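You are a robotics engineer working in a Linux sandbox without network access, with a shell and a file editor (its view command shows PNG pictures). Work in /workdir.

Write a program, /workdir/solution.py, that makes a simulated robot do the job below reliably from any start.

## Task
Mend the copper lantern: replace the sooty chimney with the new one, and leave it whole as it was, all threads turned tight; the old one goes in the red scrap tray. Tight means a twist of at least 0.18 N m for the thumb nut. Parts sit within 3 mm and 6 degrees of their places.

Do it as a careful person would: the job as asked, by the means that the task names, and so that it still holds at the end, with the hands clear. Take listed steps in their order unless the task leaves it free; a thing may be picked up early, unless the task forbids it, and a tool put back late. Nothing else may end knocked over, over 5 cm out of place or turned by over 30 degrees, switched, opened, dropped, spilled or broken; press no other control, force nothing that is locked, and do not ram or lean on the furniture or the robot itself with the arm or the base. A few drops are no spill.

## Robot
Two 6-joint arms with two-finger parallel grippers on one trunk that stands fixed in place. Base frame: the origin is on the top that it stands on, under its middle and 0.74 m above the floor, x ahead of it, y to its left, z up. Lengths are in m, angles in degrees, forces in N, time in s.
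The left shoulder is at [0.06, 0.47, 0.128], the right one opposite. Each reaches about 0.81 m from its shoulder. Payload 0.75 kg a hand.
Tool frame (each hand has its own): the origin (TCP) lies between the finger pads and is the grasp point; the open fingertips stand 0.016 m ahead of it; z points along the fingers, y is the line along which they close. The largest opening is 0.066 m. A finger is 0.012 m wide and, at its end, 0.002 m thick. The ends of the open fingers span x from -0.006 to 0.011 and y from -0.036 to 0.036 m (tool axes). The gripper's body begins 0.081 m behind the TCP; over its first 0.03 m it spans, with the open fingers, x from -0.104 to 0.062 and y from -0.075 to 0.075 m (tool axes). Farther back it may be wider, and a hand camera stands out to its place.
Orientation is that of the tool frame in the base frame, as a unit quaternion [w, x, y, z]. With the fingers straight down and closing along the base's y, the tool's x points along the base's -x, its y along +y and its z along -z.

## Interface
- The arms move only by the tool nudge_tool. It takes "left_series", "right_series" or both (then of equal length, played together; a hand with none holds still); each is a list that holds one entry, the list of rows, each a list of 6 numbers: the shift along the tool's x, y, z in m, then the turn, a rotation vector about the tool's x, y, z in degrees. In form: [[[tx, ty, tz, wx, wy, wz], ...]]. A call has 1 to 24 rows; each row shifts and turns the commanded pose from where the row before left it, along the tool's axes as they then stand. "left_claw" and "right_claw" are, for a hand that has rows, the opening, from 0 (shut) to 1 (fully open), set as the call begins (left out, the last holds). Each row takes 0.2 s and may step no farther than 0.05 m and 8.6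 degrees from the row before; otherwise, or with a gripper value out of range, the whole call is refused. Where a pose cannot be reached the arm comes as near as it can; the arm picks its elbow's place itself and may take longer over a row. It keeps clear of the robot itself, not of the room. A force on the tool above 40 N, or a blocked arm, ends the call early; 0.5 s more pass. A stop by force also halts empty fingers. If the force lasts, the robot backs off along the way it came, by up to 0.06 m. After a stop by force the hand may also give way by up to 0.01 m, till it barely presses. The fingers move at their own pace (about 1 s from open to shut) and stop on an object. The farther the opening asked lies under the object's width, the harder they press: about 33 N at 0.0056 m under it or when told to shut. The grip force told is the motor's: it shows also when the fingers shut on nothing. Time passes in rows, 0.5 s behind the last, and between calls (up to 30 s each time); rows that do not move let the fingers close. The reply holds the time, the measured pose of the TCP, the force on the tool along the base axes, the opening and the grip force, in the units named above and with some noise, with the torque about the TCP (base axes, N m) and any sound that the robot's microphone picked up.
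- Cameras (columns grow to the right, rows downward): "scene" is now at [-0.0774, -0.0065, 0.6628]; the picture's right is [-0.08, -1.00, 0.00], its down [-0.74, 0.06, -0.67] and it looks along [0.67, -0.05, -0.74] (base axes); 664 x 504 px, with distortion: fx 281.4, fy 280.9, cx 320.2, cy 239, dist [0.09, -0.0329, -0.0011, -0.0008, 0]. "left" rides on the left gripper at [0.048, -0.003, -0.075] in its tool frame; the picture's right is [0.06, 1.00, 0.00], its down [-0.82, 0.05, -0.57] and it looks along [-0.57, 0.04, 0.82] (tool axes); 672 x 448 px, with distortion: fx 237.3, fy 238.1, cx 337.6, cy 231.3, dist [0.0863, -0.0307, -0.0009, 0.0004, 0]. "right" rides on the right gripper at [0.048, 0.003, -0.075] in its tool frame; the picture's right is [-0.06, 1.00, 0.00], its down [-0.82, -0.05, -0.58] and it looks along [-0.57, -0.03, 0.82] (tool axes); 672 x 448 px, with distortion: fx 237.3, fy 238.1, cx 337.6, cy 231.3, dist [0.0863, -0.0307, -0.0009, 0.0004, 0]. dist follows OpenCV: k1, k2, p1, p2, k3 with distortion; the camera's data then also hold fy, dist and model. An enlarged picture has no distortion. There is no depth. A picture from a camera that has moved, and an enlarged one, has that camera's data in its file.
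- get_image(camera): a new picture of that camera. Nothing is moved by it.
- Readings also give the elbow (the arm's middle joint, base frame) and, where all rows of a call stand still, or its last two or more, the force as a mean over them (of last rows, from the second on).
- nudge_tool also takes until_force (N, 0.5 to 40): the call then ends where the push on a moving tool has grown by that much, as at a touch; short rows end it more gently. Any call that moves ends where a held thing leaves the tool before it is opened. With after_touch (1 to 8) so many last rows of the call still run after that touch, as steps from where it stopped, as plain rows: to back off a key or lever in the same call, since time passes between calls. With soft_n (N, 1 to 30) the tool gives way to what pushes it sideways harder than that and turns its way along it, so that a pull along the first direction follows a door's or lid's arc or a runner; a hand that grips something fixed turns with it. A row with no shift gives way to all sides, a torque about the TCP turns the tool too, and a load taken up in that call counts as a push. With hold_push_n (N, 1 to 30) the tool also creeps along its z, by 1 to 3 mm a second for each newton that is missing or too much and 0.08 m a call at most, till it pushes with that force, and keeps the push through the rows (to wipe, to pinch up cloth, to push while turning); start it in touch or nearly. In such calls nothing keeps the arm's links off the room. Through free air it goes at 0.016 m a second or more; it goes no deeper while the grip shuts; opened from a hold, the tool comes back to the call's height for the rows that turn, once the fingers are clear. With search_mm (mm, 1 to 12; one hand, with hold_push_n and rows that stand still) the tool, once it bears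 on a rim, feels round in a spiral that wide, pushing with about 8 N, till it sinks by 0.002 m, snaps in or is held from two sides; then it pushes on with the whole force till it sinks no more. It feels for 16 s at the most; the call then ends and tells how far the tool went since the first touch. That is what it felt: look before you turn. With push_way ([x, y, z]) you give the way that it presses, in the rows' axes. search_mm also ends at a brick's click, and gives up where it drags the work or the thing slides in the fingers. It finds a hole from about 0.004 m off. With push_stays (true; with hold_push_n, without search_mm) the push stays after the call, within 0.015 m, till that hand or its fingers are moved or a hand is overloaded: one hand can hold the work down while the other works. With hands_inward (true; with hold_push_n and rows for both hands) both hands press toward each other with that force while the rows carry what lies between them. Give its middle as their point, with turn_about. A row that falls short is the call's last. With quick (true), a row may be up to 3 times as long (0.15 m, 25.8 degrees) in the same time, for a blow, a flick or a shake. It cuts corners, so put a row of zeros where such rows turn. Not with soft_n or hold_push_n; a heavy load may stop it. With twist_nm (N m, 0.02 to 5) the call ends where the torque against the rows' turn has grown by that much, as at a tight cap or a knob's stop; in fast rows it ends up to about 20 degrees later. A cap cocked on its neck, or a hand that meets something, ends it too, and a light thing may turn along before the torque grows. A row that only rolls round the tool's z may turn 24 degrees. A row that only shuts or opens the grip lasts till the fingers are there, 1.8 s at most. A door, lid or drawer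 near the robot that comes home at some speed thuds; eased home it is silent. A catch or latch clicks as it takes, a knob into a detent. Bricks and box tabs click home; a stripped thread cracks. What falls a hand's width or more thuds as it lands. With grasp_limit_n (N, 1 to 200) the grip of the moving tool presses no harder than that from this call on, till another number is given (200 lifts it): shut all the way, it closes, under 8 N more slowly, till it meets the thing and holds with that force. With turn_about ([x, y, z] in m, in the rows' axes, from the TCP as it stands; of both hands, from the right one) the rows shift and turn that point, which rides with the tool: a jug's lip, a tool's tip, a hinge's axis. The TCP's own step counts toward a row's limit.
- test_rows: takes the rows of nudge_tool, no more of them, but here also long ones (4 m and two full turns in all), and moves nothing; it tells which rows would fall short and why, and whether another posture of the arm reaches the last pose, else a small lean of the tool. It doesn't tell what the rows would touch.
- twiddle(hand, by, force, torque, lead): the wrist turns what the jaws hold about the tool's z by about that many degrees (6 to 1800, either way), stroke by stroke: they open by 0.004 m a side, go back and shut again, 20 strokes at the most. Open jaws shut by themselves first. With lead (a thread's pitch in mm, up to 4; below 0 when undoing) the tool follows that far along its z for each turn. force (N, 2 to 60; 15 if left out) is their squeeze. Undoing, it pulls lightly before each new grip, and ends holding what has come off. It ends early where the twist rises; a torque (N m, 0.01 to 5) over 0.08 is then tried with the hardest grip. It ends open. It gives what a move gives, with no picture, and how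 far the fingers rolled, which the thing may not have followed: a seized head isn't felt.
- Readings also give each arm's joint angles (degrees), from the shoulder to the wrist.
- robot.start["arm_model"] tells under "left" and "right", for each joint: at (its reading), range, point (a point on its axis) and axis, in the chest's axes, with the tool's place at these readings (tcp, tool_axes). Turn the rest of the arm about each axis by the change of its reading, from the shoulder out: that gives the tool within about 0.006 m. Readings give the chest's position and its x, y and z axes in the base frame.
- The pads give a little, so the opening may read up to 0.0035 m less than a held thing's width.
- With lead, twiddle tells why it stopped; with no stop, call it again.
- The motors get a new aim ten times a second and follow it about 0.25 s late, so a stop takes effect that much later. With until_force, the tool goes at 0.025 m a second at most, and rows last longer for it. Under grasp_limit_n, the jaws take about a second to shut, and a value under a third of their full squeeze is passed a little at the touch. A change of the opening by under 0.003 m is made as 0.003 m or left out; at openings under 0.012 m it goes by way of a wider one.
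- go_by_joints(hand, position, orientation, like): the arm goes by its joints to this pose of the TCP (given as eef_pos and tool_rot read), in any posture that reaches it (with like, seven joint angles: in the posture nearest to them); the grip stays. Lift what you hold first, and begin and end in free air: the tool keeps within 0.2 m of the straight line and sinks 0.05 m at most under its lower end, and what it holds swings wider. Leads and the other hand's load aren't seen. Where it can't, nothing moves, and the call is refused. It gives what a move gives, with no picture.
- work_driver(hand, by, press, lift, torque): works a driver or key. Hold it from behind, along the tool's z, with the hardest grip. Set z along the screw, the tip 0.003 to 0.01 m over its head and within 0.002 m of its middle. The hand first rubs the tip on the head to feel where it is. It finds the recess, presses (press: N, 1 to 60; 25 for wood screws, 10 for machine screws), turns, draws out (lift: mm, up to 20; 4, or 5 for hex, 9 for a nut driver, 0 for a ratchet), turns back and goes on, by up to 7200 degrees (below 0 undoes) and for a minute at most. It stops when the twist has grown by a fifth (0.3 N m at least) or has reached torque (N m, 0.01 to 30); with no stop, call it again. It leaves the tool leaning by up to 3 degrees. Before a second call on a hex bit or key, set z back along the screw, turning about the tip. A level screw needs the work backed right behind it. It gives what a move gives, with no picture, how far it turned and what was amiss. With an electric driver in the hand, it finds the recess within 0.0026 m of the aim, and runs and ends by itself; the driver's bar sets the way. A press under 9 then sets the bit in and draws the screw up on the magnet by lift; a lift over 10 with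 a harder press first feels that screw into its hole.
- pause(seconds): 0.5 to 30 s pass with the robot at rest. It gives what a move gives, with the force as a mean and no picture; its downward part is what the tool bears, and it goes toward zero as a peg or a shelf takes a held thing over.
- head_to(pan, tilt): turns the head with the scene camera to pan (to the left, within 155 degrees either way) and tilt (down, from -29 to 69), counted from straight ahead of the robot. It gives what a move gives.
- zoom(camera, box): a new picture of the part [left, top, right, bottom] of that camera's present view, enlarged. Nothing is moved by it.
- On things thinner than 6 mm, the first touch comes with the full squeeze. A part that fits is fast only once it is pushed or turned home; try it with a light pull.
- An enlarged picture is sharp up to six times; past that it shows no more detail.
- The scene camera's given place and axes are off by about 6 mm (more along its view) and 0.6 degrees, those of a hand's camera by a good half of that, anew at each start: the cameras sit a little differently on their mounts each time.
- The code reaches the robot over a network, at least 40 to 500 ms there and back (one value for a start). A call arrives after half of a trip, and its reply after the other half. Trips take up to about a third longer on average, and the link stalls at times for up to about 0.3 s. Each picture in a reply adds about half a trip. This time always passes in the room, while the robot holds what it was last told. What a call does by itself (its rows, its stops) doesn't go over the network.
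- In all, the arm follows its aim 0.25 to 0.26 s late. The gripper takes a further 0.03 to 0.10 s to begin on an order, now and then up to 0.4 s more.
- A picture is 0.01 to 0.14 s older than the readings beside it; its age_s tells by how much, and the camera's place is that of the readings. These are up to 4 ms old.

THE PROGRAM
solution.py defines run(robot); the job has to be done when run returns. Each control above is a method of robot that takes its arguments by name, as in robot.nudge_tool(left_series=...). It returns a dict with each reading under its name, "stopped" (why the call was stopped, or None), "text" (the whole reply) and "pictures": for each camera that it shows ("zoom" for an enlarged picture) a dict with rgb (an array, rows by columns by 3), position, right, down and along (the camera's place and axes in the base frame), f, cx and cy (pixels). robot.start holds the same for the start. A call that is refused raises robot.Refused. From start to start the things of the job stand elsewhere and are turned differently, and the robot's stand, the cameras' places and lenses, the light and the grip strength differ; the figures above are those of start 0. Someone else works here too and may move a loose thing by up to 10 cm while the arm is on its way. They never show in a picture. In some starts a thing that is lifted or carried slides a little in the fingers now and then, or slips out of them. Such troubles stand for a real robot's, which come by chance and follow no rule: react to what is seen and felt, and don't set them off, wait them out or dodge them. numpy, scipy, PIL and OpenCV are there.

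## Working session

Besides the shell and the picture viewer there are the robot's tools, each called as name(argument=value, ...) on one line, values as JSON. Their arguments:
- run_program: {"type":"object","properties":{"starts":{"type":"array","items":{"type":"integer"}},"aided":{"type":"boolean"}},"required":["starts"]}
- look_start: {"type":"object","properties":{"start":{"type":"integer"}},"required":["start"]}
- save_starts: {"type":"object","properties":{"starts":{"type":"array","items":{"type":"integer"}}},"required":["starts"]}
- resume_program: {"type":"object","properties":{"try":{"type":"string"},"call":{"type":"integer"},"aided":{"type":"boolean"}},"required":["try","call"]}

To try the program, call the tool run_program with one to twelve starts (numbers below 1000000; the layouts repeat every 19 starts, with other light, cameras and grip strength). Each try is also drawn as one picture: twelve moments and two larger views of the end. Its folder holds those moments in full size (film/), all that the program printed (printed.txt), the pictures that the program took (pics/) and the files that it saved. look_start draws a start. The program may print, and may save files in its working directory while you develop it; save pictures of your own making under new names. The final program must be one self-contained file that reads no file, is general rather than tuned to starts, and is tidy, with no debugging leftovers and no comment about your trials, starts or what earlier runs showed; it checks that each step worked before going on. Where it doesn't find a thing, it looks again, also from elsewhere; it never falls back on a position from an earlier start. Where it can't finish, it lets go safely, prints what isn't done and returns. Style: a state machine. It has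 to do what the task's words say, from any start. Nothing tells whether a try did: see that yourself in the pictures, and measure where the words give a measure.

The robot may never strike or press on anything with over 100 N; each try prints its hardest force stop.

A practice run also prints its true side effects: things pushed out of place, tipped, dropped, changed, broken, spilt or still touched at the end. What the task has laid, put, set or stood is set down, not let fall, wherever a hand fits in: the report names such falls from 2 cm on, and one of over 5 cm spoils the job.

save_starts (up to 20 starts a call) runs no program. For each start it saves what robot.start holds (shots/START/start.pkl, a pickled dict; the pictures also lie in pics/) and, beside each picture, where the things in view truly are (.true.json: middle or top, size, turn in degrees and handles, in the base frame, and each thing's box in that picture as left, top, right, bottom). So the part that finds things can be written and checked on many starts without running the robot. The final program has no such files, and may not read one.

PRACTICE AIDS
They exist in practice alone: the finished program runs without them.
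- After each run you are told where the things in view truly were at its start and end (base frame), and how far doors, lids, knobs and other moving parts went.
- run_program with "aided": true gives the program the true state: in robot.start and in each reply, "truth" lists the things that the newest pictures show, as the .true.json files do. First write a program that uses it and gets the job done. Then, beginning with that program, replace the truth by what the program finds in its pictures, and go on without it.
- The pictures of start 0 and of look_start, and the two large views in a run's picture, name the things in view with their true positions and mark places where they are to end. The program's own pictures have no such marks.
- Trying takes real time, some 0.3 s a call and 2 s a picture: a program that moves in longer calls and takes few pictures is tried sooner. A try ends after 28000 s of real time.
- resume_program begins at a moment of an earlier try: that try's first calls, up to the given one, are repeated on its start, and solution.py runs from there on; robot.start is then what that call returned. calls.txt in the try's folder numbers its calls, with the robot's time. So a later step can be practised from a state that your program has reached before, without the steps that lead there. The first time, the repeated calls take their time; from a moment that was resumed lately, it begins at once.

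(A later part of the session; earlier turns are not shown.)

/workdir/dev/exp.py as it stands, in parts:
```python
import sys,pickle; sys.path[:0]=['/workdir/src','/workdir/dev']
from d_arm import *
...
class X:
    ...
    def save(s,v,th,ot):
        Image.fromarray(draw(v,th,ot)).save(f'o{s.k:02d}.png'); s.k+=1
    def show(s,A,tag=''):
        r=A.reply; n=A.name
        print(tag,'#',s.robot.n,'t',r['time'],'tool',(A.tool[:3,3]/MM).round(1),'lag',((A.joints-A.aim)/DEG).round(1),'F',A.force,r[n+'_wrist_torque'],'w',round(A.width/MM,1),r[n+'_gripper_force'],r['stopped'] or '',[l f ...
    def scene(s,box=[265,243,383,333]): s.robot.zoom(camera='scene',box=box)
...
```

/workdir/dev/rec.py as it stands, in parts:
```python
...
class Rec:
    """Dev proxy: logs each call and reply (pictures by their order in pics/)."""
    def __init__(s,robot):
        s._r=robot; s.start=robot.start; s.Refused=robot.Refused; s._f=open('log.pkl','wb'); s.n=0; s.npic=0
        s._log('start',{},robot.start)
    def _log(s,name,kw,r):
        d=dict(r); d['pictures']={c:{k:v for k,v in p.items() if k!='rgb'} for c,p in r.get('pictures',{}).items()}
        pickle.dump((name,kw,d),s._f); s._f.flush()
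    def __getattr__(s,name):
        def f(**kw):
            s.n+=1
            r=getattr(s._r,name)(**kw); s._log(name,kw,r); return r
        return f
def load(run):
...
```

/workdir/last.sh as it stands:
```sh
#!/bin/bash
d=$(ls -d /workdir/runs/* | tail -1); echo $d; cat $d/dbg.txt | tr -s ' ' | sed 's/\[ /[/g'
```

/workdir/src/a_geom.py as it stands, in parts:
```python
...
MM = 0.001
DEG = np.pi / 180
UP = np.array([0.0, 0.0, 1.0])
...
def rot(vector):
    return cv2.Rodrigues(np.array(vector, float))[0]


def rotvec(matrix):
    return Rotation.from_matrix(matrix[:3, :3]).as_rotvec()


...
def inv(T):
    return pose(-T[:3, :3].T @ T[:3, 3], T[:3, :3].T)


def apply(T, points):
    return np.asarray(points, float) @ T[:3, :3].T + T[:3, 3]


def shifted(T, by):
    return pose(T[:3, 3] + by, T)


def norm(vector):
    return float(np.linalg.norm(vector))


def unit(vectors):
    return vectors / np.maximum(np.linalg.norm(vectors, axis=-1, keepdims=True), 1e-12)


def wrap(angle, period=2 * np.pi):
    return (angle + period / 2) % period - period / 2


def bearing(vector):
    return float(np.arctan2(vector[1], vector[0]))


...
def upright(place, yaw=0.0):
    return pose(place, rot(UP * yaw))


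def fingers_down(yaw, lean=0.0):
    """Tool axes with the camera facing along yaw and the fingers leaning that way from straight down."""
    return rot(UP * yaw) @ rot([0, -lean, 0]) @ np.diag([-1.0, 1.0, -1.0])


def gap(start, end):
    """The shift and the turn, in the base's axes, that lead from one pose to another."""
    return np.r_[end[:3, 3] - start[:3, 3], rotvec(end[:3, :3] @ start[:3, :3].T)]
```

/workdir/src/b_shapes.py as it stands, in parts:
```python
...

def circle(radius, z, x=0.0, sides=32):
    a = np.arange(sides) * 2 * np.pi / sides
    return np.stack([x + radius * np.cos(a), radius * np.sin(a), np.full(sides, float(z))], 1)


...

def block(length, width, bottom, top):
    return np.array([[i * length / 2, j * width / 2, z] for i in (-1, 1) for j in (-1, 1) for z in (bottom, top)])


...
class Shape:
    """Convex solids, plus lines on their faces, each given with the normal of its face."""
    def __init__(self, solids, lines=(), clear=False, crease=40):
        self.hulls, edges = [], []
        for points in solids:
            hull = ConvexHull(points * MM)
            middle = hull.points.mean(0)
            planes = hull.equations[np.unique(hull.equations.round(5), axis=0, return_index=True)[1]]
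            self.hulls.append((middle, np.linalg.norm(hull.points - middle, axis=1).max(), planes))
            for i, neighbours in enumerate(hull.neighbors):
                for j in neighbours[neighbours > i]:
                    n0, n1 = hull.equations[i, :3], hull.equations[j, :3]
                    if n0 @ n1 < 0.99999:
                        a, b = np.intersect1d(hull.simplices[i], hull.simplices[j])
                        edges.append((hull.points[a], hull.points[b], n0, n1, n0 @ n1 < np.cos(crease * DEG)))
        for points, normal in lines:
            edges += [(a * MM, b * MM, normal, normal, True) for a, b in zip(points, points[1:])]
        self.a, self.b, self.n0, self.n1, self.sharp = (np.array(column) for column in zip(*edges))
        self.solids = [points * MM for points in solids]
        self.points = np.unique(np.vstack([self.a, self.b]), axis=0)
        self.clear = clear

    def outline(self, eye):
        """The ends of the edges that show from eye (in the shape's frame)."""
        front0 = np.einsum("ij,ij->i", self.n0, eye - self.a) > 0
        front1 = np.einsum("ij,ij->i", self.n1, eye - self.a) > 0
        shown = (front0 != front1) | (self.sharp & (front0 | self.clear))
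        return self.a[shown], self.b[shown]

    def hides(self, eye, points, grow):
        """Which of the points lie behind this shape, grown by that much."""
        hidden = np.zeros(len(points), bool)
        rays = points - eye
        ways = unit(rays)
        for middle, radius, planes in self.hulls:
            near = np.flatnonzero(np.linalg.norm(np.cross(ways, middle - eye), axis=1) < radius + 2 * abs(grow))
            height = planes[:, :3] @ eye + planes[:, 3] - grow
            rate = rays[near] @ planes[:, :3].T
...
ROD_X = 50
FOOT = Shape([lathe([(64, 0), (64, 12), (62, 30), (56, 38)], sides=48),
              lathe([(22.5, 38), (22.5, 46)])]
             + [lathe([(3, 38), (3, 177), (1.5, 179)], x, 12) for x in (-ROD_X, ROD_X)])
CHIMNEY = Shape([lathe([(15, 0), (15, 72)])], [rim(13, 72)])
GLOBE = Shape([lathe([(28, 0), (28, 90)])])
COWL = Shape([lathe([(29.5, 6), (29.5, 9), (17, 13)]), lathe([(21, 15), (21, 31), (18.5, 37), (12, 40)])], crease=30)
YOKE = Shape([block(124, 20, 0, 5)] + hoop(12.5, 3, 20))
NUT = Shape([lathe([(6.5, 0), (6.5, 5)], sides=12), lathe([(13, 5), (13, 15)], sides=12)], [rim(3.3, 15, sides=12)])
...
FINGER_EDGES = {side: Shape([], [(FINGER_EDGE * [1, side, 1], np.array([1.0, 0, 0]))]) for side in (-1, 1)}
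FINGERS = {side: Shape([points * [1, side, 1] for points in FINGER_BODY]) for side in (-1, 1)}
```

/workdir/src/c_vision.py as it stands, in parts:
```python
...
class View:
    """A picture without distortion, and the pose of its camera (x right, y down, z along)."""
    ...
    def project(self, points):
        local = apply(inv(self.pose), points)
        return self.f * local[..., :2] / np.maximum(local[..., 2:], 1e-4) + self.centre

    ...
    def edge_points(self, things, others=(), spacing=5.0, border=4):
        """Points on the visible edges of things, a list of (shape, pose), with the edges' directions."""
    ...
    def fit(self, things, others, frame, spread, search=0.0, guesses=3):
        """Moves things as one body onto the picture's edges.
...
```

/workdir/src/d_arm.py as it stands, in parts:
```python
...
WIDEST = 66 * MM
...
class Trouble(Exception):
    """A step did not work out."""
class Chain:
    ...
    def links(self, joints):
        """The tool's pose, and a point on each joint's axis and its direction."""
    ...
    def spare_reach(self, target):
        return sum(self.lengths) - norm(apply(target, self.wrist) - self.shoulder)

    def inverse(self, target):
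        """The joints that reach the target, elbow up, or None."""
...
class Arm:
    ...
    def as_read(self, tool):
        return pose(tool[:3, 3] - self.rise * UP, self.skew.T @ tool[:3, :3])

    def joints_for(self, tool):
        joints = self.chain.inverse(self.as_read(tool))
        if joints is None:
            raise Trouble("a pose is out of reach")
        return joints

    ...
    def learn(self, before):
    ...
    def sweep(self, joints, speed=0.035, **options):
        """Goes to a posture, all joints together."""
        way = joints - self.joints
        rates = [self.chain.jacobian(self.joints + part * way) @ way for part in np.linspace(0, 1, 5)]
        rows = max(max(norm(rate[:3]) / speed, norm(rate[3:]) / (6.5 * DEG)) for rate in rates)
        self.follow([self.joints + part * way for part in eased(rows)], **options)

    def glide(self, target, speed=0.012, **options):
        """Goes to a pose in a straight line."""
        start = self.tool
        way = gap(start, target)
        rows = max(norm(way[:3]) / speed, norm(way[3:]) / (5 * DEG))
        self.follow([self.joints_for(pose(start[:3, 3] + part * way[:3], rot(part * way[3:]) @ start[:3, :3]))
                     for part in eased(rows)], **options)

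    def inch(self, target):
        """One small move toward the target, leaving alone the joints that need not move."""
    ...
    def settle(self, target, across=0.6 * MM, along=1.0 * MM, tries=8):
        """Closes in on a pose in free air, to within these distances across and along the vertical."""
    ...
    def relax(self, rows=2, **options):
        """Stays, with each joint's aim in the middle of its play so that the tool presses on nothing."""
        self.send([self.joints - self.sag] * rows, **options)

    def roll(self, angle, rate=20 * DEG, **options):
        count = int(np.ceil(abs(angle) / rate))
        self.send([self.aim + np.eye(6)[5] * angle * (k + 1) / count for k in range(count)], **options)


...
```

View /workdir/v/a.png

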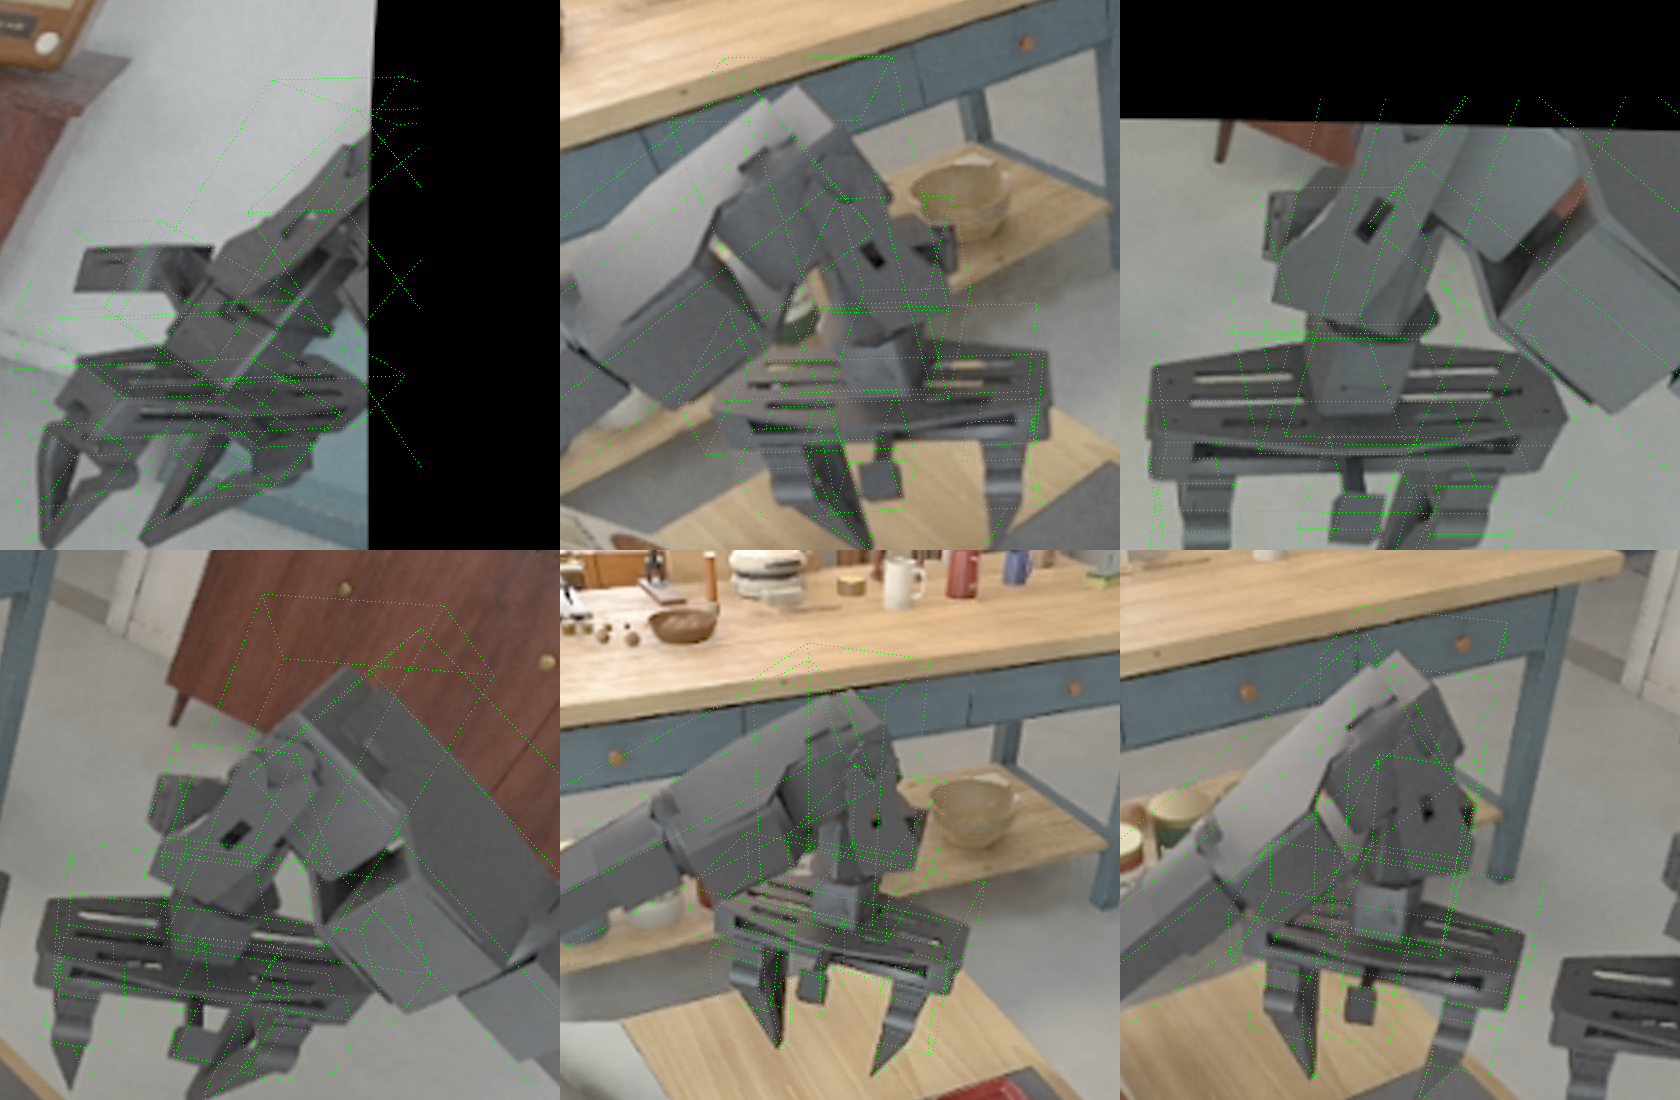

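```bash
cd /workdir && python3 - <<'E'
import re
s=open('src/b_shapes.py').read()
s=s.replace('''        self.solids = [points * MM for points in solids]
        self.points = np.unique(np.vstack([self.a, self.b]), axis=0)
        self.clear = clear
''','''        self.clear = clear
        points = np.vstack([np.linspace(a, b, int(norm(b - a) / (5 * MM)) + 2) for a, b in zip(self.a, self.b)])
        points = points[np.argsort(-np.linalg.norm(points - points.mean(0), axis=1))]
        self.top = points[:, 2].max()
        self.middle = (points.min(0) + points.max(0)) / 2
        self.radius = np.linalg.norm(points - self.middle, axis=1).max()
        self.points = points[np.unique((points / (5 * MM)).round(), axis=0, return_index=True)[1]]

    def distance(self, points):
        """How far, at least, the nearest of these points lies outside the shape."""
        least = FAR
        for middle, radius, planes in self.hulls:
            near = points[np.linalg.norm(points - middle, axis=1) < radius + least]
            if len(near):
                least = min(least, (near @ planes[:, :3].T + planes[:, 3]).max(1).min())
        return least
''')
s=s.replace('''def circle(''','''FAR = 0.04


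def circle(''',1)
s+='''PALM = Shape([block(72, 150, -111, -81), block(104, 56, -135, -81, -52), block(30, 28, -110, -66, 47), block(70, 66, -225, -111)])
FOREARM = Shape([block(50, 56, 0, 320), block(72, 48, 190, 270, 11)])
TRAY = Shape([block(130, 100, 0, 4)] + [block(3, 100, 0, 25, x) for x in (-63.5, 63.5)] + [block(130, 3, 0, 25, 0, y) for y in (-48.5, 48.5)])
'''
s=s.replace('''def block(length, width, bottom, top):
    return np.array([[i * length / 2, j * width / 2, z]''','''def block(length, width, bottom, top, x=0.0, y=0.0):
    return np.array([[x + i * length / 2, y + j * width / 2, z]''')
open('src/b_shapes.py','w').write(s)
E
cat > src/e_world.py <<'E'
from d_arm import *
# ----------------------------------------------------------------------------
# What is where
# ----------------------------------------------------------------------------

BOARD_TOP = 10 * MM
PINCH = pose([3 * MM, 0, 14 * MM])


class Part:
    """A thing on the board. A lantern part has a seat on the foot and is gripped grip mm above its underside;
    it must rise by lift mm to come clear of its seat."""

    def __init__(self, name, shape, seat=(0, 0), grip=0, width=0, lift=0, squeeze=15, round_=True):
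        self.name, self.shape, self.squeeze, self.round = name, shape, squeeze, round_
        self.seat = pose([seat[0] * MM, 0, seat[1] * MM])
        self.grip, self.width, self.lift = grip * MM, width * MM, lift * MM
        self.base, self.local = None, None

    @property
    def pose(self):
        return self.local if self.base is None else self.base.pose @ self.local

    def put(self, local, base=None):
        """Notes that the part has this pose on base (the foot, the tray or a hand) or stands free."""
        self.local, self.base = local, base

    def grasp(self, yaw, lean):
        """The tool's pose in the part's frame."""
        return pose([0, 0, self.grip], fingers_down(yaw, lean)) @ inv(PINCH)

    @property
    def opening(self):
        return min(self.width + 13 * MM, WIDEST)


class World:
    def __init__(self):
        self.foot = Part("foot", FOOT, round_=False)
        self.tray = Part("tray", TRAY, round_=False)
        self.old = Part("sooty chimney", CHIMNEY, (0, 38), grip=56, width=30, lift=26)
        self.new = Part("new chimney", CHIMNEY, (0, 38), grip=56, width=30, lift=26)
        self.globe = Part("globe", GLOBE, (0, 38), grip=70, width=57, lift=72)
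        self.cowl = Part("cowl", COWL, (0, 122), grip=22, width=42, lift=6)
        self.yoke = Part("yoke", YOKE, (0, 162), grip=3, width=20, lift=17, squeeze=25, round_=False)
        self.nuts = [Part("thumb nut", NUT, (x, 167), grip=6, width=25, lift=12, squeeze=25) for x in (-ROD_X, ROD_X)]
        self.parts = [self.foot, self.tray, self.new, self.old, self.globe, self.cowl, self.yoke] + self.nuts
        for part in self.parts[3:]:
            part.put(part.seat, self.foot)

    def lantern(self):
        return [self.foot] + [part for part in self.parts if part.base is self.foot]

    def shapes(self, without=()):
        return [(part.shape, part.pose) for part in self.parts if part.local is not None and part not in without]


def clearance(movers, obstacles):
    """The least distance between two lists of (shape, pose), and from the first down to the board."""
    least = FAR
    for shape, T in movers:
        middle = apply(T, shape.middle)
        least = min(least, (shape.points @ T[2, :3]).min() + T[2, 3] - BOARD_TOP + 6 * MM)
        for other, U in obstacles:
            if norm(apply(U, other.middle) - middle) < shape.radius + other.radius + least:
                between = inv(U) @ T
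                least = min(least, other.distance(apply(between, shape.points)),
                            shape.distance(apply(inv(between), other.points)))
    return least
E
cat > src/f_hand.py <<'E'
from e_world import *
# ----------------------------------------------------------------------------
# A hand: it looks, finds its way, picks and places
# ----------------------------------------------------------------------------

class Hand(Arm):
    def __init__(self, robot, name, world):
        super().__init__(robot, name)
        self.world, self.held, self.other = world, None, None
        self.lens = View(robot.start["pictures"][name])
        self.given = self.mount = inv(self.read) @ self.lens.pose

    @property
    def pose(self):
        return self.tool

    # Looking

    def fingers(self, tool, width, shapes=FINGERS):
        return [(shapes[side], tool @ pose([0, side * width / 2, 0])) for side in (-1, 1)]

    def picture(self, points, margin):
        """An enlarged picture that takes in these points."""
        self.lens.pose = self.tool @ self.mount
        points = np.vstack([points + margin * way for way in np.vstack([np.eye(3), -np.eye(3)])])
        pixels = (self.lens.project(points) - self.lens.centre) * 1.04 + self.lens.centre
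        low = np.clip(pixels.min(0), [70, 0], self.lens.size - [190, 80])
        high = np.clip(pixels.max(0), low + [120, 80], self.lens.size - [70, 0])
        view = View(self.robot.zoom(camera=self.name, box=[int(x) for x in (*low, *high)])["pictures"]["zoom"])
        view.given = view.pose
        view.pose = self.tool @ self.mount
        return view

    def calibrate(self):
        """Finds where the camera sits on the hand from the fingertips in its picture."""
        edges = self.fingers(self.tool, self.width, FINGER_EDGES)
        view = self.picture(np.vstack([apply(T, shape.points) for shape, T in edges]), 8 * MM)
        self.given = inv(self.read) @ view.given
        view.pose = self.tool @ self.given
        motion, share = view.fit(edges, [], self.tool, [4 * MM] * 3 + [0.3 * DEG] * 3, search=10 * MM)
        self.mount = inv(self.tool) @ inv(motion) @ view.pose
        return share

    def look(self, part, search=4 * MM, tilt_by=0.5 * DEG, without=()):
        """Measures a standing part, or the lantern, and what the hand holds. Gives the share of edges found.

        As the part stands upright at a known height, its tilt and height in the picture correct the tool's pose.
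        """
        world = self.world
        group = [p for p in (world.lantern() if part is world.foot else [part]) if p not in without]
        seen = group + [self.held] * (self.held is not None)
        view = self.view = self.picture(np.vstack([apply(p.pose, p.shape.points) for p in seen]), search + 4 * MM)
        if self.held:
            self.fit_held(view)
        if world.globe in group and part is world.foot:
            group = [p for p in group if p.shape is not CHIMNEY or world.cowl not in group]
        others = world.shapes(without=group) + self.fingers(self.tool, self.width)
        spread = [search, search, min(search / 2, 5 * MM), tilt_by, tilt_by, 0 if part.round else search / 0.1]
        frame = pose(apply(group[-1].pose, group[-1].shape.middle))
        motion, share = view.fit([(p.shape, p.pose) for p in group], others, frame, spread, search)
        self.adopt(part, motion)
        view.pose = self.tool @ self.mount
        return share

    def adopt(self, part, motion):
        fitted = motion @ part.pose
        level = upright([*fitted[:2, 3], part.pose[2, 3]], rotvec(motion)[2]) @ pose(axes=part.pose)
        tool = level @ inv(fitted) @ self.tool
        part.put(shifted(level, (self.tool[:3, 3] - tool[:3, 3]) * [1, 1, 0]))
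        self.rise, self.skew = tool[2, 3] - self.read[2, 3], tool[:3, :3] @ self.read[:3, :3].T

    def fit_part(self, view, part, frame, spread, search=0.0):
        """Fits one part alone; a nut is tried at several turns. Gives its pose and the share of edges found."""
        others = self.world.shapes(without=[part]) + self.fingers(self.tool, self.width)
        fits = []
        for turn in (0, 10, 20) if part.shape is NUT else (0,):
            guess = part.pose @ upright([0, 0, 0], turn * DEG)
            motion, share = view.fit([(part.shape, guess)], others, frame, spread, search)
            fits.append((motion @ guess, share))
        return max(fits, key=lambda fit: fit[1])

    def fit_held(self, view):
        part = self.held
        spread = [2 * MM, 0.5 * MM, 2 * MM, 1 * DEG, 3 * DEG, (5 if part.shape is NUT else 1) * DEG]
        T, self.held_share = self.fit_part(view, part, self.tool @ PINCH, spread, 3 * MM)
        part.put(inv(self.tool) @ T, self)

    # Finding its way

    def body(self, joints, width):
        read, points, axes = self.chain.links(joints)
        tool = pose(read[:3, 3] + self.rise * UP, self.skew @ read[:3, :3])
        along = unit(points[4] - points[2])
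        forearm = pose(points[2], np.array([np.cross(axes[4], along), axes[4], along]).T)
        return [(PALM, tool), (FOREARM, forearm)] + self.fingers(tool, width)

    def obstacles(self, without=()):
        return self.world.shapes([self.held, *without]) + self.other.body(self.other.joints, self.other.width)

    def room(self, joints, obstacles, width):
        body = self.body(joints, width)
        if self.held:
            body.append((self.held.shape, body[0][1] @ self.held.local))
        return clearance(body, obstacles)

    def travel(self, target, opening=None):
        """Goes to a pose by a way that keeps clear of everything known."""
        start, end, obstacles = self.joints, self.joints_for(target), self.obstacles()
        width = max(self.width, opening or 0)
        levers = np.array([0.5, 0.5, 0.35, 0.2, 0.2, 0.08])
        rooms = [self.room(joints, obstacles, width) for joints in (start, end)]

        def clear(a, b, wanted):
            length, gone = norm(levers * (b - a)), 0.0
            while gone < length:
                joints = a + (b - a) * gone / length
                needed = min([wanted] + [room - 1.5 * MM + 0.08 * norm(levers * (joints - tip))
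                                         for room, tip in zip(rooms, (start, end))])
                room = self.room(joints, obstacles, width)
                if room < needed:
                    return False
                gone += max(room - needed, 6 * MM)
            return True

        def stops(tool, joints):
            """The posture itself and others above and beside it."""
            out = unit((tool[:3, 3] - self.chain.shoulder) * [1, 1, 0])
            side = np.cross(UP, out)
            found = [joints]
            for up in (0.01, 0.04, 0.08, 0.13, 0.19, 0.25):
                for back, left in ((0, 0), (0.05, 0), (0.13, 0), (0.02, 0.06), (0.02, -0.06), (0.04, 0.13), (0.04, -0.13)):
                    place = tool[:3, 3] + up * UP - back * out + left * side
                    tries = (self.chain.inverse(pose(place, rot(-side * lean * DEG) @ tool[:3, :3])) for lean in (0, 12, 25))
                    found += [joints for joints in tries if joints is not None][:1]
            return found

        for wanted in (25 * MM, 14 * MM, 7 * MM):
            route = [end] if clear(start, end, wanted) else None
            if route is None:
                firsts = [joints for joints in stops(self.tool, start) if clear(start, joints, wanted)]
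                lasts = [joints for joints in stops(target, end) if clear(end, joints, wanted)]
                routes = sorted(([a, b, end] for a in firsts for b in lasts),
                                key=lambda r: sum(norm(levers * (q - p)) for p, q in zip([start] + r, r)))
                route = next((r for r in routes[::max(1, len(routes) // 80)] if clear(r[0], r[1], wanted)), None)
            if route:
                self.route = route, wanted, rooms
                for last, joints in zip([start] + route, route):
                    if joints is not last:
                        self.sweep(joints, opening=opening)
                return
        raise Trouble("no clear way")

    def stance(self, part, place, lean, lift):
        """The best yaw for gripping a part that stands at place with that lean, and what it costs."""
        obstacles = self.world.shapes(without=[part])
        outward = bearing(place[:3, 3] - self.chain.shoulder)
        options = []
        for yaw in np.arange(0, 360, 10 if part.round else 180) * DEG:
            tool = place @ part.grasp(yaw, lean)
            tools = [tool, shifted(tool, (lift + 10 * MM) * UP), self.hover(part, tool)]
            spare = min(self.chain.spare_reach(self.as_read(T)) for T in tools)
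            turn = abs(wrap(bearing(np.cross(tool[:3, 1], UP)) - outward))
            if spare > 5 * MM and turn < 160 * DEG:
                options.append((0.2 * turn + 0.04 / (spare + 10 * MM), yaw, tools))
        best = (np.inf, None)
        for cost, yaw, tools in sorted(options, key=lambda option: option[0]):
            if cost > best[0]:
                break
            postures = [self.chain.inverse(self.as_read(T)) for T in tools]
            if all(joints is not None for joints in postures):
                room = min(clearance(self.body(joints, part.opening), obstacles) for joints in postures)
                if room > 4 * MM:
                    best = min(best, (cost + max(0.0, 0.03 / room - 1.5), yaw))
        return best

    def hover(self, part, tool, above=15 * MM):
        """The pose behind a grasp in which the fingertips stand that far above the part."""
        return tool @ pose([0, 0, part.grip - part.shape.top - 2 * MM - above])

    # Picking and placing

    def creep(self, target, step=2.5 * MM, firm=3.5 * MM):
        """Inches up or down the vertical through the target. True if it got there, False if something bears."""
        way = np.sign(target[2, 3] - self.tool[2, 3])
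        ahead = 0.0
        while way * (target[2, 3] - self.tool[2, 3]) > 0.8 * MM:
            before, height = self.joints, self.tool[2, 3]
            asked = ahead + min(step if ahead == 0 else step / 2, way * (target[2, 3] - height))
            self.inch(pose([*target[:2, 3], height + way * asked], target))
            ahead = asked - way * (self.tool[2, 3] - height)
            if ahead < 0.5 * asked:
                self.learn(before)
                ahead = 0.0
            elif ahead > firm:
                return False
        return True

    def shut(self, part, squeeze=None):
        self.relax(opening=0, grasp_limit_n=squeeze or part.squeeze)
        if abs(self.width + 0.5 * MM - part.width) > 3 * MM:
            raise Trouble(f"the fingers missed the {part.name}")

    def pick(self, part, yaw, lean):
        anchor = part.base or part
        lift = part.lift if part.base is self.world.foot else 0.0

        def grasp():
            return part.pose @ part.grasp(yaw, lean)

        self.travel(self.hover(part, grasp()), part.opening)
        self.look(anchor, 20 * MM, 2 * DEG if anchor is self.world.foot else 0)
        self.settle(self.hover(part, grasp(), 3 * MM), 1.2 * MM, 2 * MM)
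        self.look(anchor, 3 * MM, 0.5 * DEG if anchor is self.world.foot else 0)
        self.settle(grasp() @ pose([0, 0, -2 * MM]), 1.5 * MM, 3 * MM, 2)
        self.settle(grasp(), 0.8 * MM, 0.8 * MM, 5)
        self.shut(part)
        part.put(inv(self.tool) @ part.pose, self)
        self.held, start = part, self.tool
        if lift and not self.creep(shifted(start, min(lift, 18 * MM) * UP), 3 * MM, 6 * MM):
            raise Trouble(f"the {part.name} does not come off")
        self.settle(shifted(start, (lift + 10 * MM) * UP), 3 * MM, 2 * MM, 3)

    def place(self, part, goal, yaw, base=None):
        """Sets the held part down at goal, a pose on base, with the hand turned by yaw in the goal's frame."""
        lift = part.lift if base is self.world.foot else 0.0

        def tool(height):
            grasp = inv(part.local)
            spin = yaw - bearing(np.cross(grasp[:3, 1], UP))
            spin -= 0 if part.round else wrap(spin, np.pi)
            return shifted((base.pose if base else np.eye(4)) @ goal @ upright([0, 0, 0], spin) @ grasp, height * UP)

        self.travel(tool(lift + 12 * MM))
        if base:
            self.look(base, 8 * MM, 1 * DEG)
            self.settle(tool(lift + 4 * MM), 1.2 * MM, 2 * MM)
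            self.look(base, 3 * MM)
            self.settle(tool(lift + 2 * MM), 0.6 * MM, 1.5 * MM)
        self.creep(tool(-8 * MM))
        above = self.tool[2, 3] - tool(0)[2, 3]
        place = part.pose
        self.relax()
        self.relax(opening=part.opening)
        self.held = None
        part.put(goal if base else upright([*place[:2, 3], goal[2, 3]], bearing(place[:3, 0])), base)
        self.glide(self.hover(part, self.tool))
        return above
E
cat > dev/h.py <<'E'
"""Dev harness: traces hands, saves overlays, checkpoints."""
import sys,pickle,time,traceback; sys.path[:0]=['/workdir/src','/workdir/dev']
from f_hand import *
import c_vision
from rec import Rec
from PIL import Image
np.set_printoptions(suppress=True,linewidth=200,precision=1)
S=dict(k=0,fits=[],views=None,robot=None)
def f6(g): return np.r_[g[:3]/MM,g[3:]/DEG].round(1)
def wrapm(cls,name,after=None,before=None):
    f=getattr(cls,name)
    def g(self,*a,**k):
        if before: before(self,*a,**k)
        r=None
        try: r=f(self,*a,**k); return r
        finally:
            if after: after(self,r,*a,**k)
    setattr(cls,name,g)
def sent(A,r,aims,opening=None,**o):
    R=A.reply; who=[f.name for f in traceback.extract_stack() if f.name not in('g','sent','follow','inch')][-2:]
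    ex=[l for l in R['text'].split('\n') if not l.startswith(('left_','right_','time','chest','head','right joints','left joints'))]
    print(f"  #{S['robot'].n} {R['time']} {A.name[0]} {'/'.join(who)} {len(aims)}",(A.tool[:3,3]/MM).round(1),'lag',((A.joints-A.aim)/DEG).round(1),'F',A.force,'Tz',A.torque[2],'w',round(A.width/MM,1),*ex)
def fitted(v,r,things,others,frame,spread,search=0,*a,**k):
    if r is not None: S['fits'].append((v,v.pose.copy(),things,others,frame,spread,search,r))
def flush(tag):
    F=S['fits']; S['fits']=[]
    if not F: return
    v=F[-1][0]; im=v.rgb.copy(); keep=v.pose; best={}
    for f in F:
        key=tuple(id(t[0]) for t in f[2])
        if f[0] is v and (key not in best or f[-1][1]>best[key][-1][1]): best[key]=f
    rec=[]
    for (_,P,things,others,frame,spread,search,(M,sh)),col in zip(best.values(),[(0,255,0),(0,255,255),(255,0,255)]*3):
        v.pose=P; p,_=v.edge_points([(s,M@T) for s,T in things],others,spacing=5)
        for u in np.round(v.project(p)).astype(int): im[u[1],u[0]]=col
        tag+=f' {sh:.2f}'; print('      fit',S['k'],len(p),round(sh,2),f6(gap(frame,M@frame)))
        nm=lambda L:[(NAMES.get(id(s)),T) for s,T in L]
        rec.append(dict(pose=P,things=nm(things),others=nm(others),frame=frame,spread=spread,search=search,M=M,share=sh))
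    v.pose=keep
    cv2.putText(im,f"{S['k']} {tag}",(3,14),0,0.5,(255,255,0),1)
    Image.fromarray(im).save(f"o{S['k']:03d}.jpg",quality=92,subsampling=0)
    pickle.dump(dict(k=S['k'],tag=tag,call=S['robot'].n,png=cv2.imencode('.png',v.rgb)[1],f=v.f,centre=v.centre,fits=rec),S['views']); S['views'].flush()
    S['k']+=1
def looked(A,r,part,*a,**k):
    flush(part.name)
    print('    look',part.name,(part.pose[:3,3]/MM).round(1),round(bearing(part.pose[:3,0])/DEG,1),'rise',round(A.rise/MM,1),'skew',(rotvec(A.skew)/DEG).round(1),
      *(['held',(A.held.local[:3,3]/MM).round(1),(A.held.local[:2,2]/DEG).round(1)] if A.held else []))
import b_shapes
NAMES={id(v):k for k,v in vars(b_shapes).items() if isinstance(v,Shape)}
for k in(-1,1): NAMES[id(FINGERS[k])]=f'FINGERS[{k}]'; NAMES[id(FINGER_EDGES[k])]=f'FINGER_EDGES[{k}]'
wrapm(Arm,'send',sent); wrapm(View,'fit',fitted); wrapm(Hand,'look',looked)
wrapm(Hand,'calibrate',lambda A,r:(flush('calib'),print('calib',f6(gap(A.given,A.mount)))))
def t0(*a,**k): S['t']=time.process_time()
wrapm(Hand,'travel',lambda A,r,*a,**k:print('    travel',round(time.process_time()-S['t'],1),'s',getattr(A,'route',[0,0,[0]])[1],np.array(getattr(A,'route',[0,0,[0]])[2])/MM),t0)
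for n in('pick','place'): wrapm(Hand,n,lambda A,r,p,*a,n=n,**k:print(n,p.name,'->',r),lambda A,p,*a,n=n,**k:print(n.upper(),p.name,[round(x/DEG) for x in a if np.isscalar(x)]))
class P(pickle.Pickler):
    def persistent_id(s,o):
        if o is S['robot']: return 'robot'
        if isinstance(o,Shape): return NAMES[id(o)]
class U(pickle.Unpickler):
    def persistent_load(s,n): return S['robot'] if n=='robot' else eval(n)
View.__getstate__=lambda v:{k:x for k,x in vars(v).items() if k not in('rgb','tones')}
def keep(obj):
    n=S['robot'].n; P(open(f'{n}.st','wb')).dump(obj); print('KEEP',n)
def begin(robot,state=None):
    S['robot']=robot=Rec(robot); sys.stdout=open('dbg.txt','w',buffering=1); S['views']=open('views.pkl','wb'); S['k']=0
    if not state: return robot,None
    robot.n=int(state.split('/')[1])
    return robot,U(open(f'/workdir/runs/{state}.st','rb')).load()
E
cat > solution.py <<'E'
import sys; sys.path[:0]=['/workdir/dev']
from h import *
def unscrew(R,W,nut):
    out=bearing(nut.pose[:3,3]-R.chain.shoulder); side=np.array([-np.sin(out),np.cos(out),0])
    lean=0
    def tool(): return pose(nut.pose[:3,3]+0.010*UP,rot(-side*lean)@fingers_down(out-150*DEG))@pose([0,0,-0.009])
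    while R.chain.spare_reach(shifted(tool(),0.008*UP))<0.008: lean+=DEG
    print('lean',lean/DEG)
    T=tool(); R.travel(pose(T[:3,3]+0.035*UP,rot(-side*(10*DEG if lean else 0))@T[:3,:3]),nut.opening)
    R.look(W.foot,20*MM,3*DEG); R.look(W.foot)
    while R.chain.spare_reach(R.as_read(shifted(tool(),0.008*UP)))<0.008: lean+=DEG
    print('lean',lean/DEG)
    for k in range(9):
        R.settle(tool(),0.7*MM,1*MM,4)
        R.shut(nut,40 if k==0 else 12)
        R.roll(-300*DEG); R.relax(opening=nut.opening); R.roll(300*DEG,24*DEG)
        R.look(W.foot,without=[nut])
        T,sh=R.fit_part(R.view,nut,nut.pose,[.5*MM,.5*MM,3*MM,.3*DEG,.3*DEG,20*DEG]); flush('nut')
        L=inv(W.foot.pose)@T; nut.put(upright(L[:3,3],bearing(L[:3,0])),W.foot); print('NUT',k,(L[:3,3]/MM).round(1),round(bearing(L[:3,0])/DEG%30))
def move(R,W,part,goal,base=None):
    best=(np.inf,)
    for lean in np.arange(0,51,5)*DEG:
        if 5*lean>best[0]: break
        a=R.stance(part,part.pose,lean,part.lift if part.base is W.foot else 0); b=R.stance(part,(base.pose if base else np.eye(4))@goal,lean,part.lift if base is W.foot else 0)
        if a[0]+b[0]+5*lean<best[0]: best=(a[0]+b[0]+5*lean,lean,a[1],b[1])
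    print('MOVE',part.name,best)
    R.pick(part,best[2],best[1]); R.look(W.foot); R.place(part,goal,best[3],base); R.look(base or part,4*MM,0); keep((R,W))
def run(robot):
    robot,_=begin(robot); W=World(); R=Hand(robot,'right',W); L=Hand(robot,'left',W); R.other,L.other=L,R
    W.foot.put(upright([.29,-.035,.01],45*DEG)); W.new.put(upright([.379,.052,.01])); W.tray.put(upright([.417,.212,.01],143*DEG))
    R.calibrate()
    L.travel(pose([.25,.40,.36],fingers_down(0)))
    spot=lambda x,y,a=0: W.foot.pose@upright([x,y,0],a*DEG)
    for nut,s in zip(W.nuts,[spot(-.02,-.16),spot(.05,-.15)]):
        unscrew(R,W,nut); keep((R,W)); nut.lift=7*MM
        R.glide(R.tool@pose([0,0,-3*MM]))
        move(R,W,nut,s)
    for part,s in ((W.yoke,spot(-.19,-.15,-15)),(W.cowl,spot(-.18,-.06)),(W.globe,spot(-.21,.06)),(W.old,spot(-.085,-.115))):
        move(R,W,part,s)
    for yaw in (10,62,120):
        R.travel(pose(W.foot.pose[:3,3]+[0,0,.2],fingers_down(yaw*DEG))); R.look(W.foot,8*MM,1*DEG)
    for yaw in (20,62):
        R.travel(pose(W.foot.pose[:3,3]+[0,0,.14],fingers_down(yaw*DEG))); R.look(W.foot,8*MM,1*DEG)
    keep((R,W))
E
```

```text
(no output)
```

run_program(starts=[0], aided=true)

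```text
start 0: the program crashed; ended at 238 s after 148 calls; force stops 0; side effects: ln fount was pushed out of place; ln cowl is still touched; ln yoke is still touched; picture: runs/014_start0/film.png
truly, at the start (base frame, m): new chimney middle [0.379, 0.052, 0.046], turned -1.0 degrees; ribbed amber globe middle [0.29, -0.035, 0.093], turned 45.0 degrees; copper cowl middle [0.29, -0.035, 0.152], turned 45.0 degrees; brass yoke middle [0.29, -0.035, 0.189], turned 45.0 degrees; thumb nut middle [0.255, -0.071, 0.184], turned 45.0 degrees; thumb nut middle [0.325, 0.0, 0.184], turned 45.0 degrees; sooty chimney middle [0.29, -0.035, 0.084], turned 45.0 degrees; scrap top [0.417, 0.212, 0.014], turned 143.0 degrees; lantern foot middle [0.29, -0.035, 0.1], turned 45.0 degrees; red scrap tray middle [0.417, 0.212, 0.023], turned 143.0 degrees; grey work board middle [0.318, -0.064, 0.005], turned 45.0 degrees; lantern leaflet middle [0.328, 0.397, 0.133], turned 43.0 degrees
truly, at the end (base frame, m): new chimney middle [0.384, 0.061, 0.046], turned -13.0 degrees; ribbed amber globe middle [0.317, 0.01, 0.104], turned 11.0 degrees; copper cowl middle [0.316, 0.025, 0.161], turned 11.0 degrees; brass yoke middle [0.322, 0.022, 0.2], turned 10.0 degrees; thumb nut middle [0.386, -0.163, 0.018], turned -155.0 degrees; thumb nut middle [0.37, 0.029, 0.193], turned 100.0 degrees; sooty chimney middle [0.318, 0.004, 0.093], turned 15.0 degrees; scrap top [0.417, 0.212, 0.014], turned 142.0 degrees; lantern foot middle [0.319, 0.006, 0.108], turned 11.0 degrees; grey work board middle [0.318, -0.064, 0.005], turned 45.0 degrees; red scrap tray middle [0.417, 0.212, 0.023], turned 142.0 degrees; lantern leaflet middle [0.328, 0.397, 0.133], turned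 43.0 degrees
Traceback (most recent call last):
  File "solution.py", line 35, in run
    unscrew(R,W,nut); keep((R,W)); nut.lift=7*MM
    ~~~~~~~^^^^^^^^^
  File "solution.py", line 15, in unscrew
    R.shut(nut,40 if k==0 else 12)
    ~~~~~~^^^^^^^^^^^^^^^^^^^^^^^^
  File "/workdir/src/f_hand.py", line 201, in shut
    raise Trouble(f"the fingers missed the {part.name}")
d_arm.Trouble: the fingers missed the thumb nut
```

```bash
cd /workdir && ./last.sh | grep -v '^ #' | cut -c1-160 | head -90
```

```text
/workdir/runs/014_start0
 fit 0 162 1.0 [-0.6 1.9 1.2 0.2 -0. 0.1]
calib [-0.6 -1.5 1.1 0.2 0. 0.1]
 travel 0.0 s 0.025 [40. 40.]
lean 0.0
 travel 0.0 s 0.025 [40. 17.1]
 fit 1 1181 0.65 [6.5 -4. -1.6 -2. -1.4 -1.1]
 look foot [294.7 -36.7 10. ] 43.9 rise 1.0 skew [2. 1.4 0. ]
 fit 2 1300 0.65 [-0.1 -0.1 -0. -0. -0. 0. ]
 look foot [294.7 -36.8 10. ] 44.0 rise 1.0 skew [2.1 1.4 0. ]
lean 0.0
 fit 3 1199 0.62 [0. -0.4 -2.5 0.1 0.4 0.4]
 look foot [295. -37.5 10. ] 44.3 rise 3.2 skew [1.9 1. 0. ]
 fit 4 125 0.91 [-1. 0.2 2.7 -0. -0.1 -9.2]
NUT 0 [-50.5 0.8 169.7] 1
 fit 5 1178 0.6 [-0.7 0.3 -0.2 -0.1 0.1 0.6]
 look foot [294.7 -37.6 10. ] 44.9 rise 3.2 skew [2. 1. 0.]
 fit 6 121 0.9 [-0.2 0.2 1.1 0. -0.1 10.2]
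NUT 1 [-50.5 1.1 170.8] 1
 fit 7 1171 0.61 [-0.3 0.6 -0.6 0. 0.1 0.3]
 look foot [294.7 -37.1 10. ] 45.3 rise 3.8 skew [2. 0.9 0. ]
 fit 8 121 0.9 [-0.2 0.1 1.1 0.1 -0.1 -9.3]
NUT 2 [-50.6 1.3 171.9] 2
 fit 9 1164 0.62 [0.3 -0.3 0.6 0. -0. -0. ]
 look foot [294.9 -37.4 10. ] 45.2 rise 3.3 skew [1.9 0.9 0. ]
 fit 10 119 0.9 [0. 0. 0.8 0. -0.1 8.9]
NUT 3 [-50.6 1.3 172.7] 1
 fit 11 1193 0.61 [-0.2 0.1 -0.6 -0. 0. 0.1]
 look foot [294.8 -37.3 10. ] 45.3 rise 3.9 skew [2. 0.9 0. ]
 fit 12 120 0.89 [-0.1 0. 1. 0. -0.1 10.7]
NUT 4 [-50.6 1.4 173.7] 1
 fit 13 1194 0.6 [0.1 -0.4 0.5 0. -0.1 -0.3]
 look foot [294.7 -37.5 10. ] 45.0 rise 3.4 skew [1.9 0.9 0. ]
 fit 14 117 0.89 [0.2 -0. 0.5 0. -0.1 -0.8]
NUT 5 [-50.5 1.2 174.2] 0
 fit 15 1197 0.6 [0.1 0.1 -0.8 -0.1 0.1 0.2]
 look foot [295. -37.5 10. ] 45.2 rise 4.0 skew [2. 0.8 0. ]
 fit 16 119 0.89 [-0.3 -0. 1.1 0.1 -0.1 0.8]
NUT 6 [-50.7 1.4 175.3] 1
 fit 17 1191 0.6 [-0.1 0.1 0.3 -0. -0. 0. ]
 look foot [294.8 -37.4 10. ] 45.3 rise 3.7 skew [2. 0.8 0. ]
 fit 18 118 0.89 [0.1 -0.2 0.2 0.1 -0.1 -0.3]
NUT 7 [-50.8 1.3 175.5] 1
 fit 19 1186 0.61 [-0.3 0.6 0.1 0. -0.1 0.3]
 look foot [294.7 -37. 10. ] 45.6 rise 3.8 skew [2. 0.9 0. ]
 fit 20 120 0.87 [0.2 0.3 -0.1 0. -0.1 -8.9]
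NUT 8 [-50.4 1.4 175.4] 2
KEEP 67
MOVE thumb nut (np.float64(3.2569459779103287), np.float64(0.0), np.float64(5.061454830783556), np.float64(0.0))
PICK thumb nut [290, 0]
 travel 1.0 s 0.025 [5.2 15. ]
 fit 21 701 0.68 [-0.6 0.3 5.9 0.5 -0.7 0.4]
 look foot [293.9 -37.3 10. ] 46.0 rise -0.7 skew [1.5 1.6 -0. ]
 fit 22 750 0.64 [0. -0.1 0. 0.1 -0. 0. ]
 look foot [293.9 -37.4 10. ] 46.0 rise -0.6 skew [1.4 1.7 -0. ]
pick thumb nut -> None
 fit 23 102 0.97 [0.7 1. -4.1 0.8 -0.5 -0.2]
 fit 23 430 0.71 [0.3 0. 0.3 -0.2 -0.2 -1. ]
 look foot [293.5 -36.6 10. ] 45.0 rise -1.0 skew [1.7 1.8 -0. ] held [1.9 -0.1 24. ] [0.9 0.3]
PLACE thumb nut [0]
 travel 1.6 s 0.025 [8.9 18. ]
place thumb nut -> -0.0022849883331692925
 fit 24 318 0.95 [-0.7 -1.3 -1.6 -0. 0. 0. ]
 look thumb nut [388.2 -163.8 10. ] 114.9 rise 0.6 skew [1.7 1.8 -0. ]
KEEP 99
lean 3.0
 travel 1.7 s 0.025 [18.2 20. ]
 fit 25 370 0.72 [-2.6 1.5 0.1 0.3 0.5 0.1]
 look foot [291.4 -35.5 10. ] 45.1 rise 0.5 skew [1.3 1.3 -0. ]
 fit 26 434 0.71 [-0.1 -0.3 -0.1 0.2 -0. 0.1]
 look foot [291.4 -35.9 10. ] 45.2 rise 0.6 skew [1.2 1.3 -0. ]
lean 3.0
 fit 27 358 0.69 [-2. 0.8 1.7 -0.2 -0.9 -1.4]
 look foot [289.4 -35.1 10. ] 43.8 rise -1.5 skew [1.4 2.2 -0. ]
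 fit 28 124 0.9 [0.9 0.2 -2. -0.1 0.2 1.1]
NUT 0 [50.8 -0.5 165. ] 1
 fit 29 410 0.49 [1.5 3. 0.7 1.2 -0.9 0.8]
 look foot [290.9 -32.2 10. ] 44.7 rise -3.4 skew [0.2 3. -0. ]
 fit 30 127 0.34 [-0.3 0.3 -0.2 -0.1 -0. 2.4]
NUT 1 [50.8 -0.1 164.8] 23
 fit 31 339 0.29 [4.7 1.2 -1.3 0.2 -0.3 2.2]
 look foot [295.6 -30.9 10. ] 46.8 rise -2.5 skew [0. 3.3 -0.1]
 fit 32 111 0.39 [-0.3 0.1 -0.3 -0. 0. -3.5]
NUT 2 [50.7 0.2 164.5] 30
 fit 33 772 0.17 [0.5 -4.1 -1.1 -0.1 -0.2 0.3]
 look foot [296.1 -35.1 10. ] 47.1 rise -1.3 skew [0.1 3.5 -0. ]
 fit 34 17 0.48 [-0.5 -0.1 -4.3 0. -0. -1.4]
NUT 3 [50.3 0.5 160.2] 19
 fit 35 333 0.28 [-1. 0.9 1.1 0.5 0.1 -3. ]
 look foot [295. -33.9 10. ] 44.2 rise -2.2 skew [-0.3 3.4 -0.1]
```

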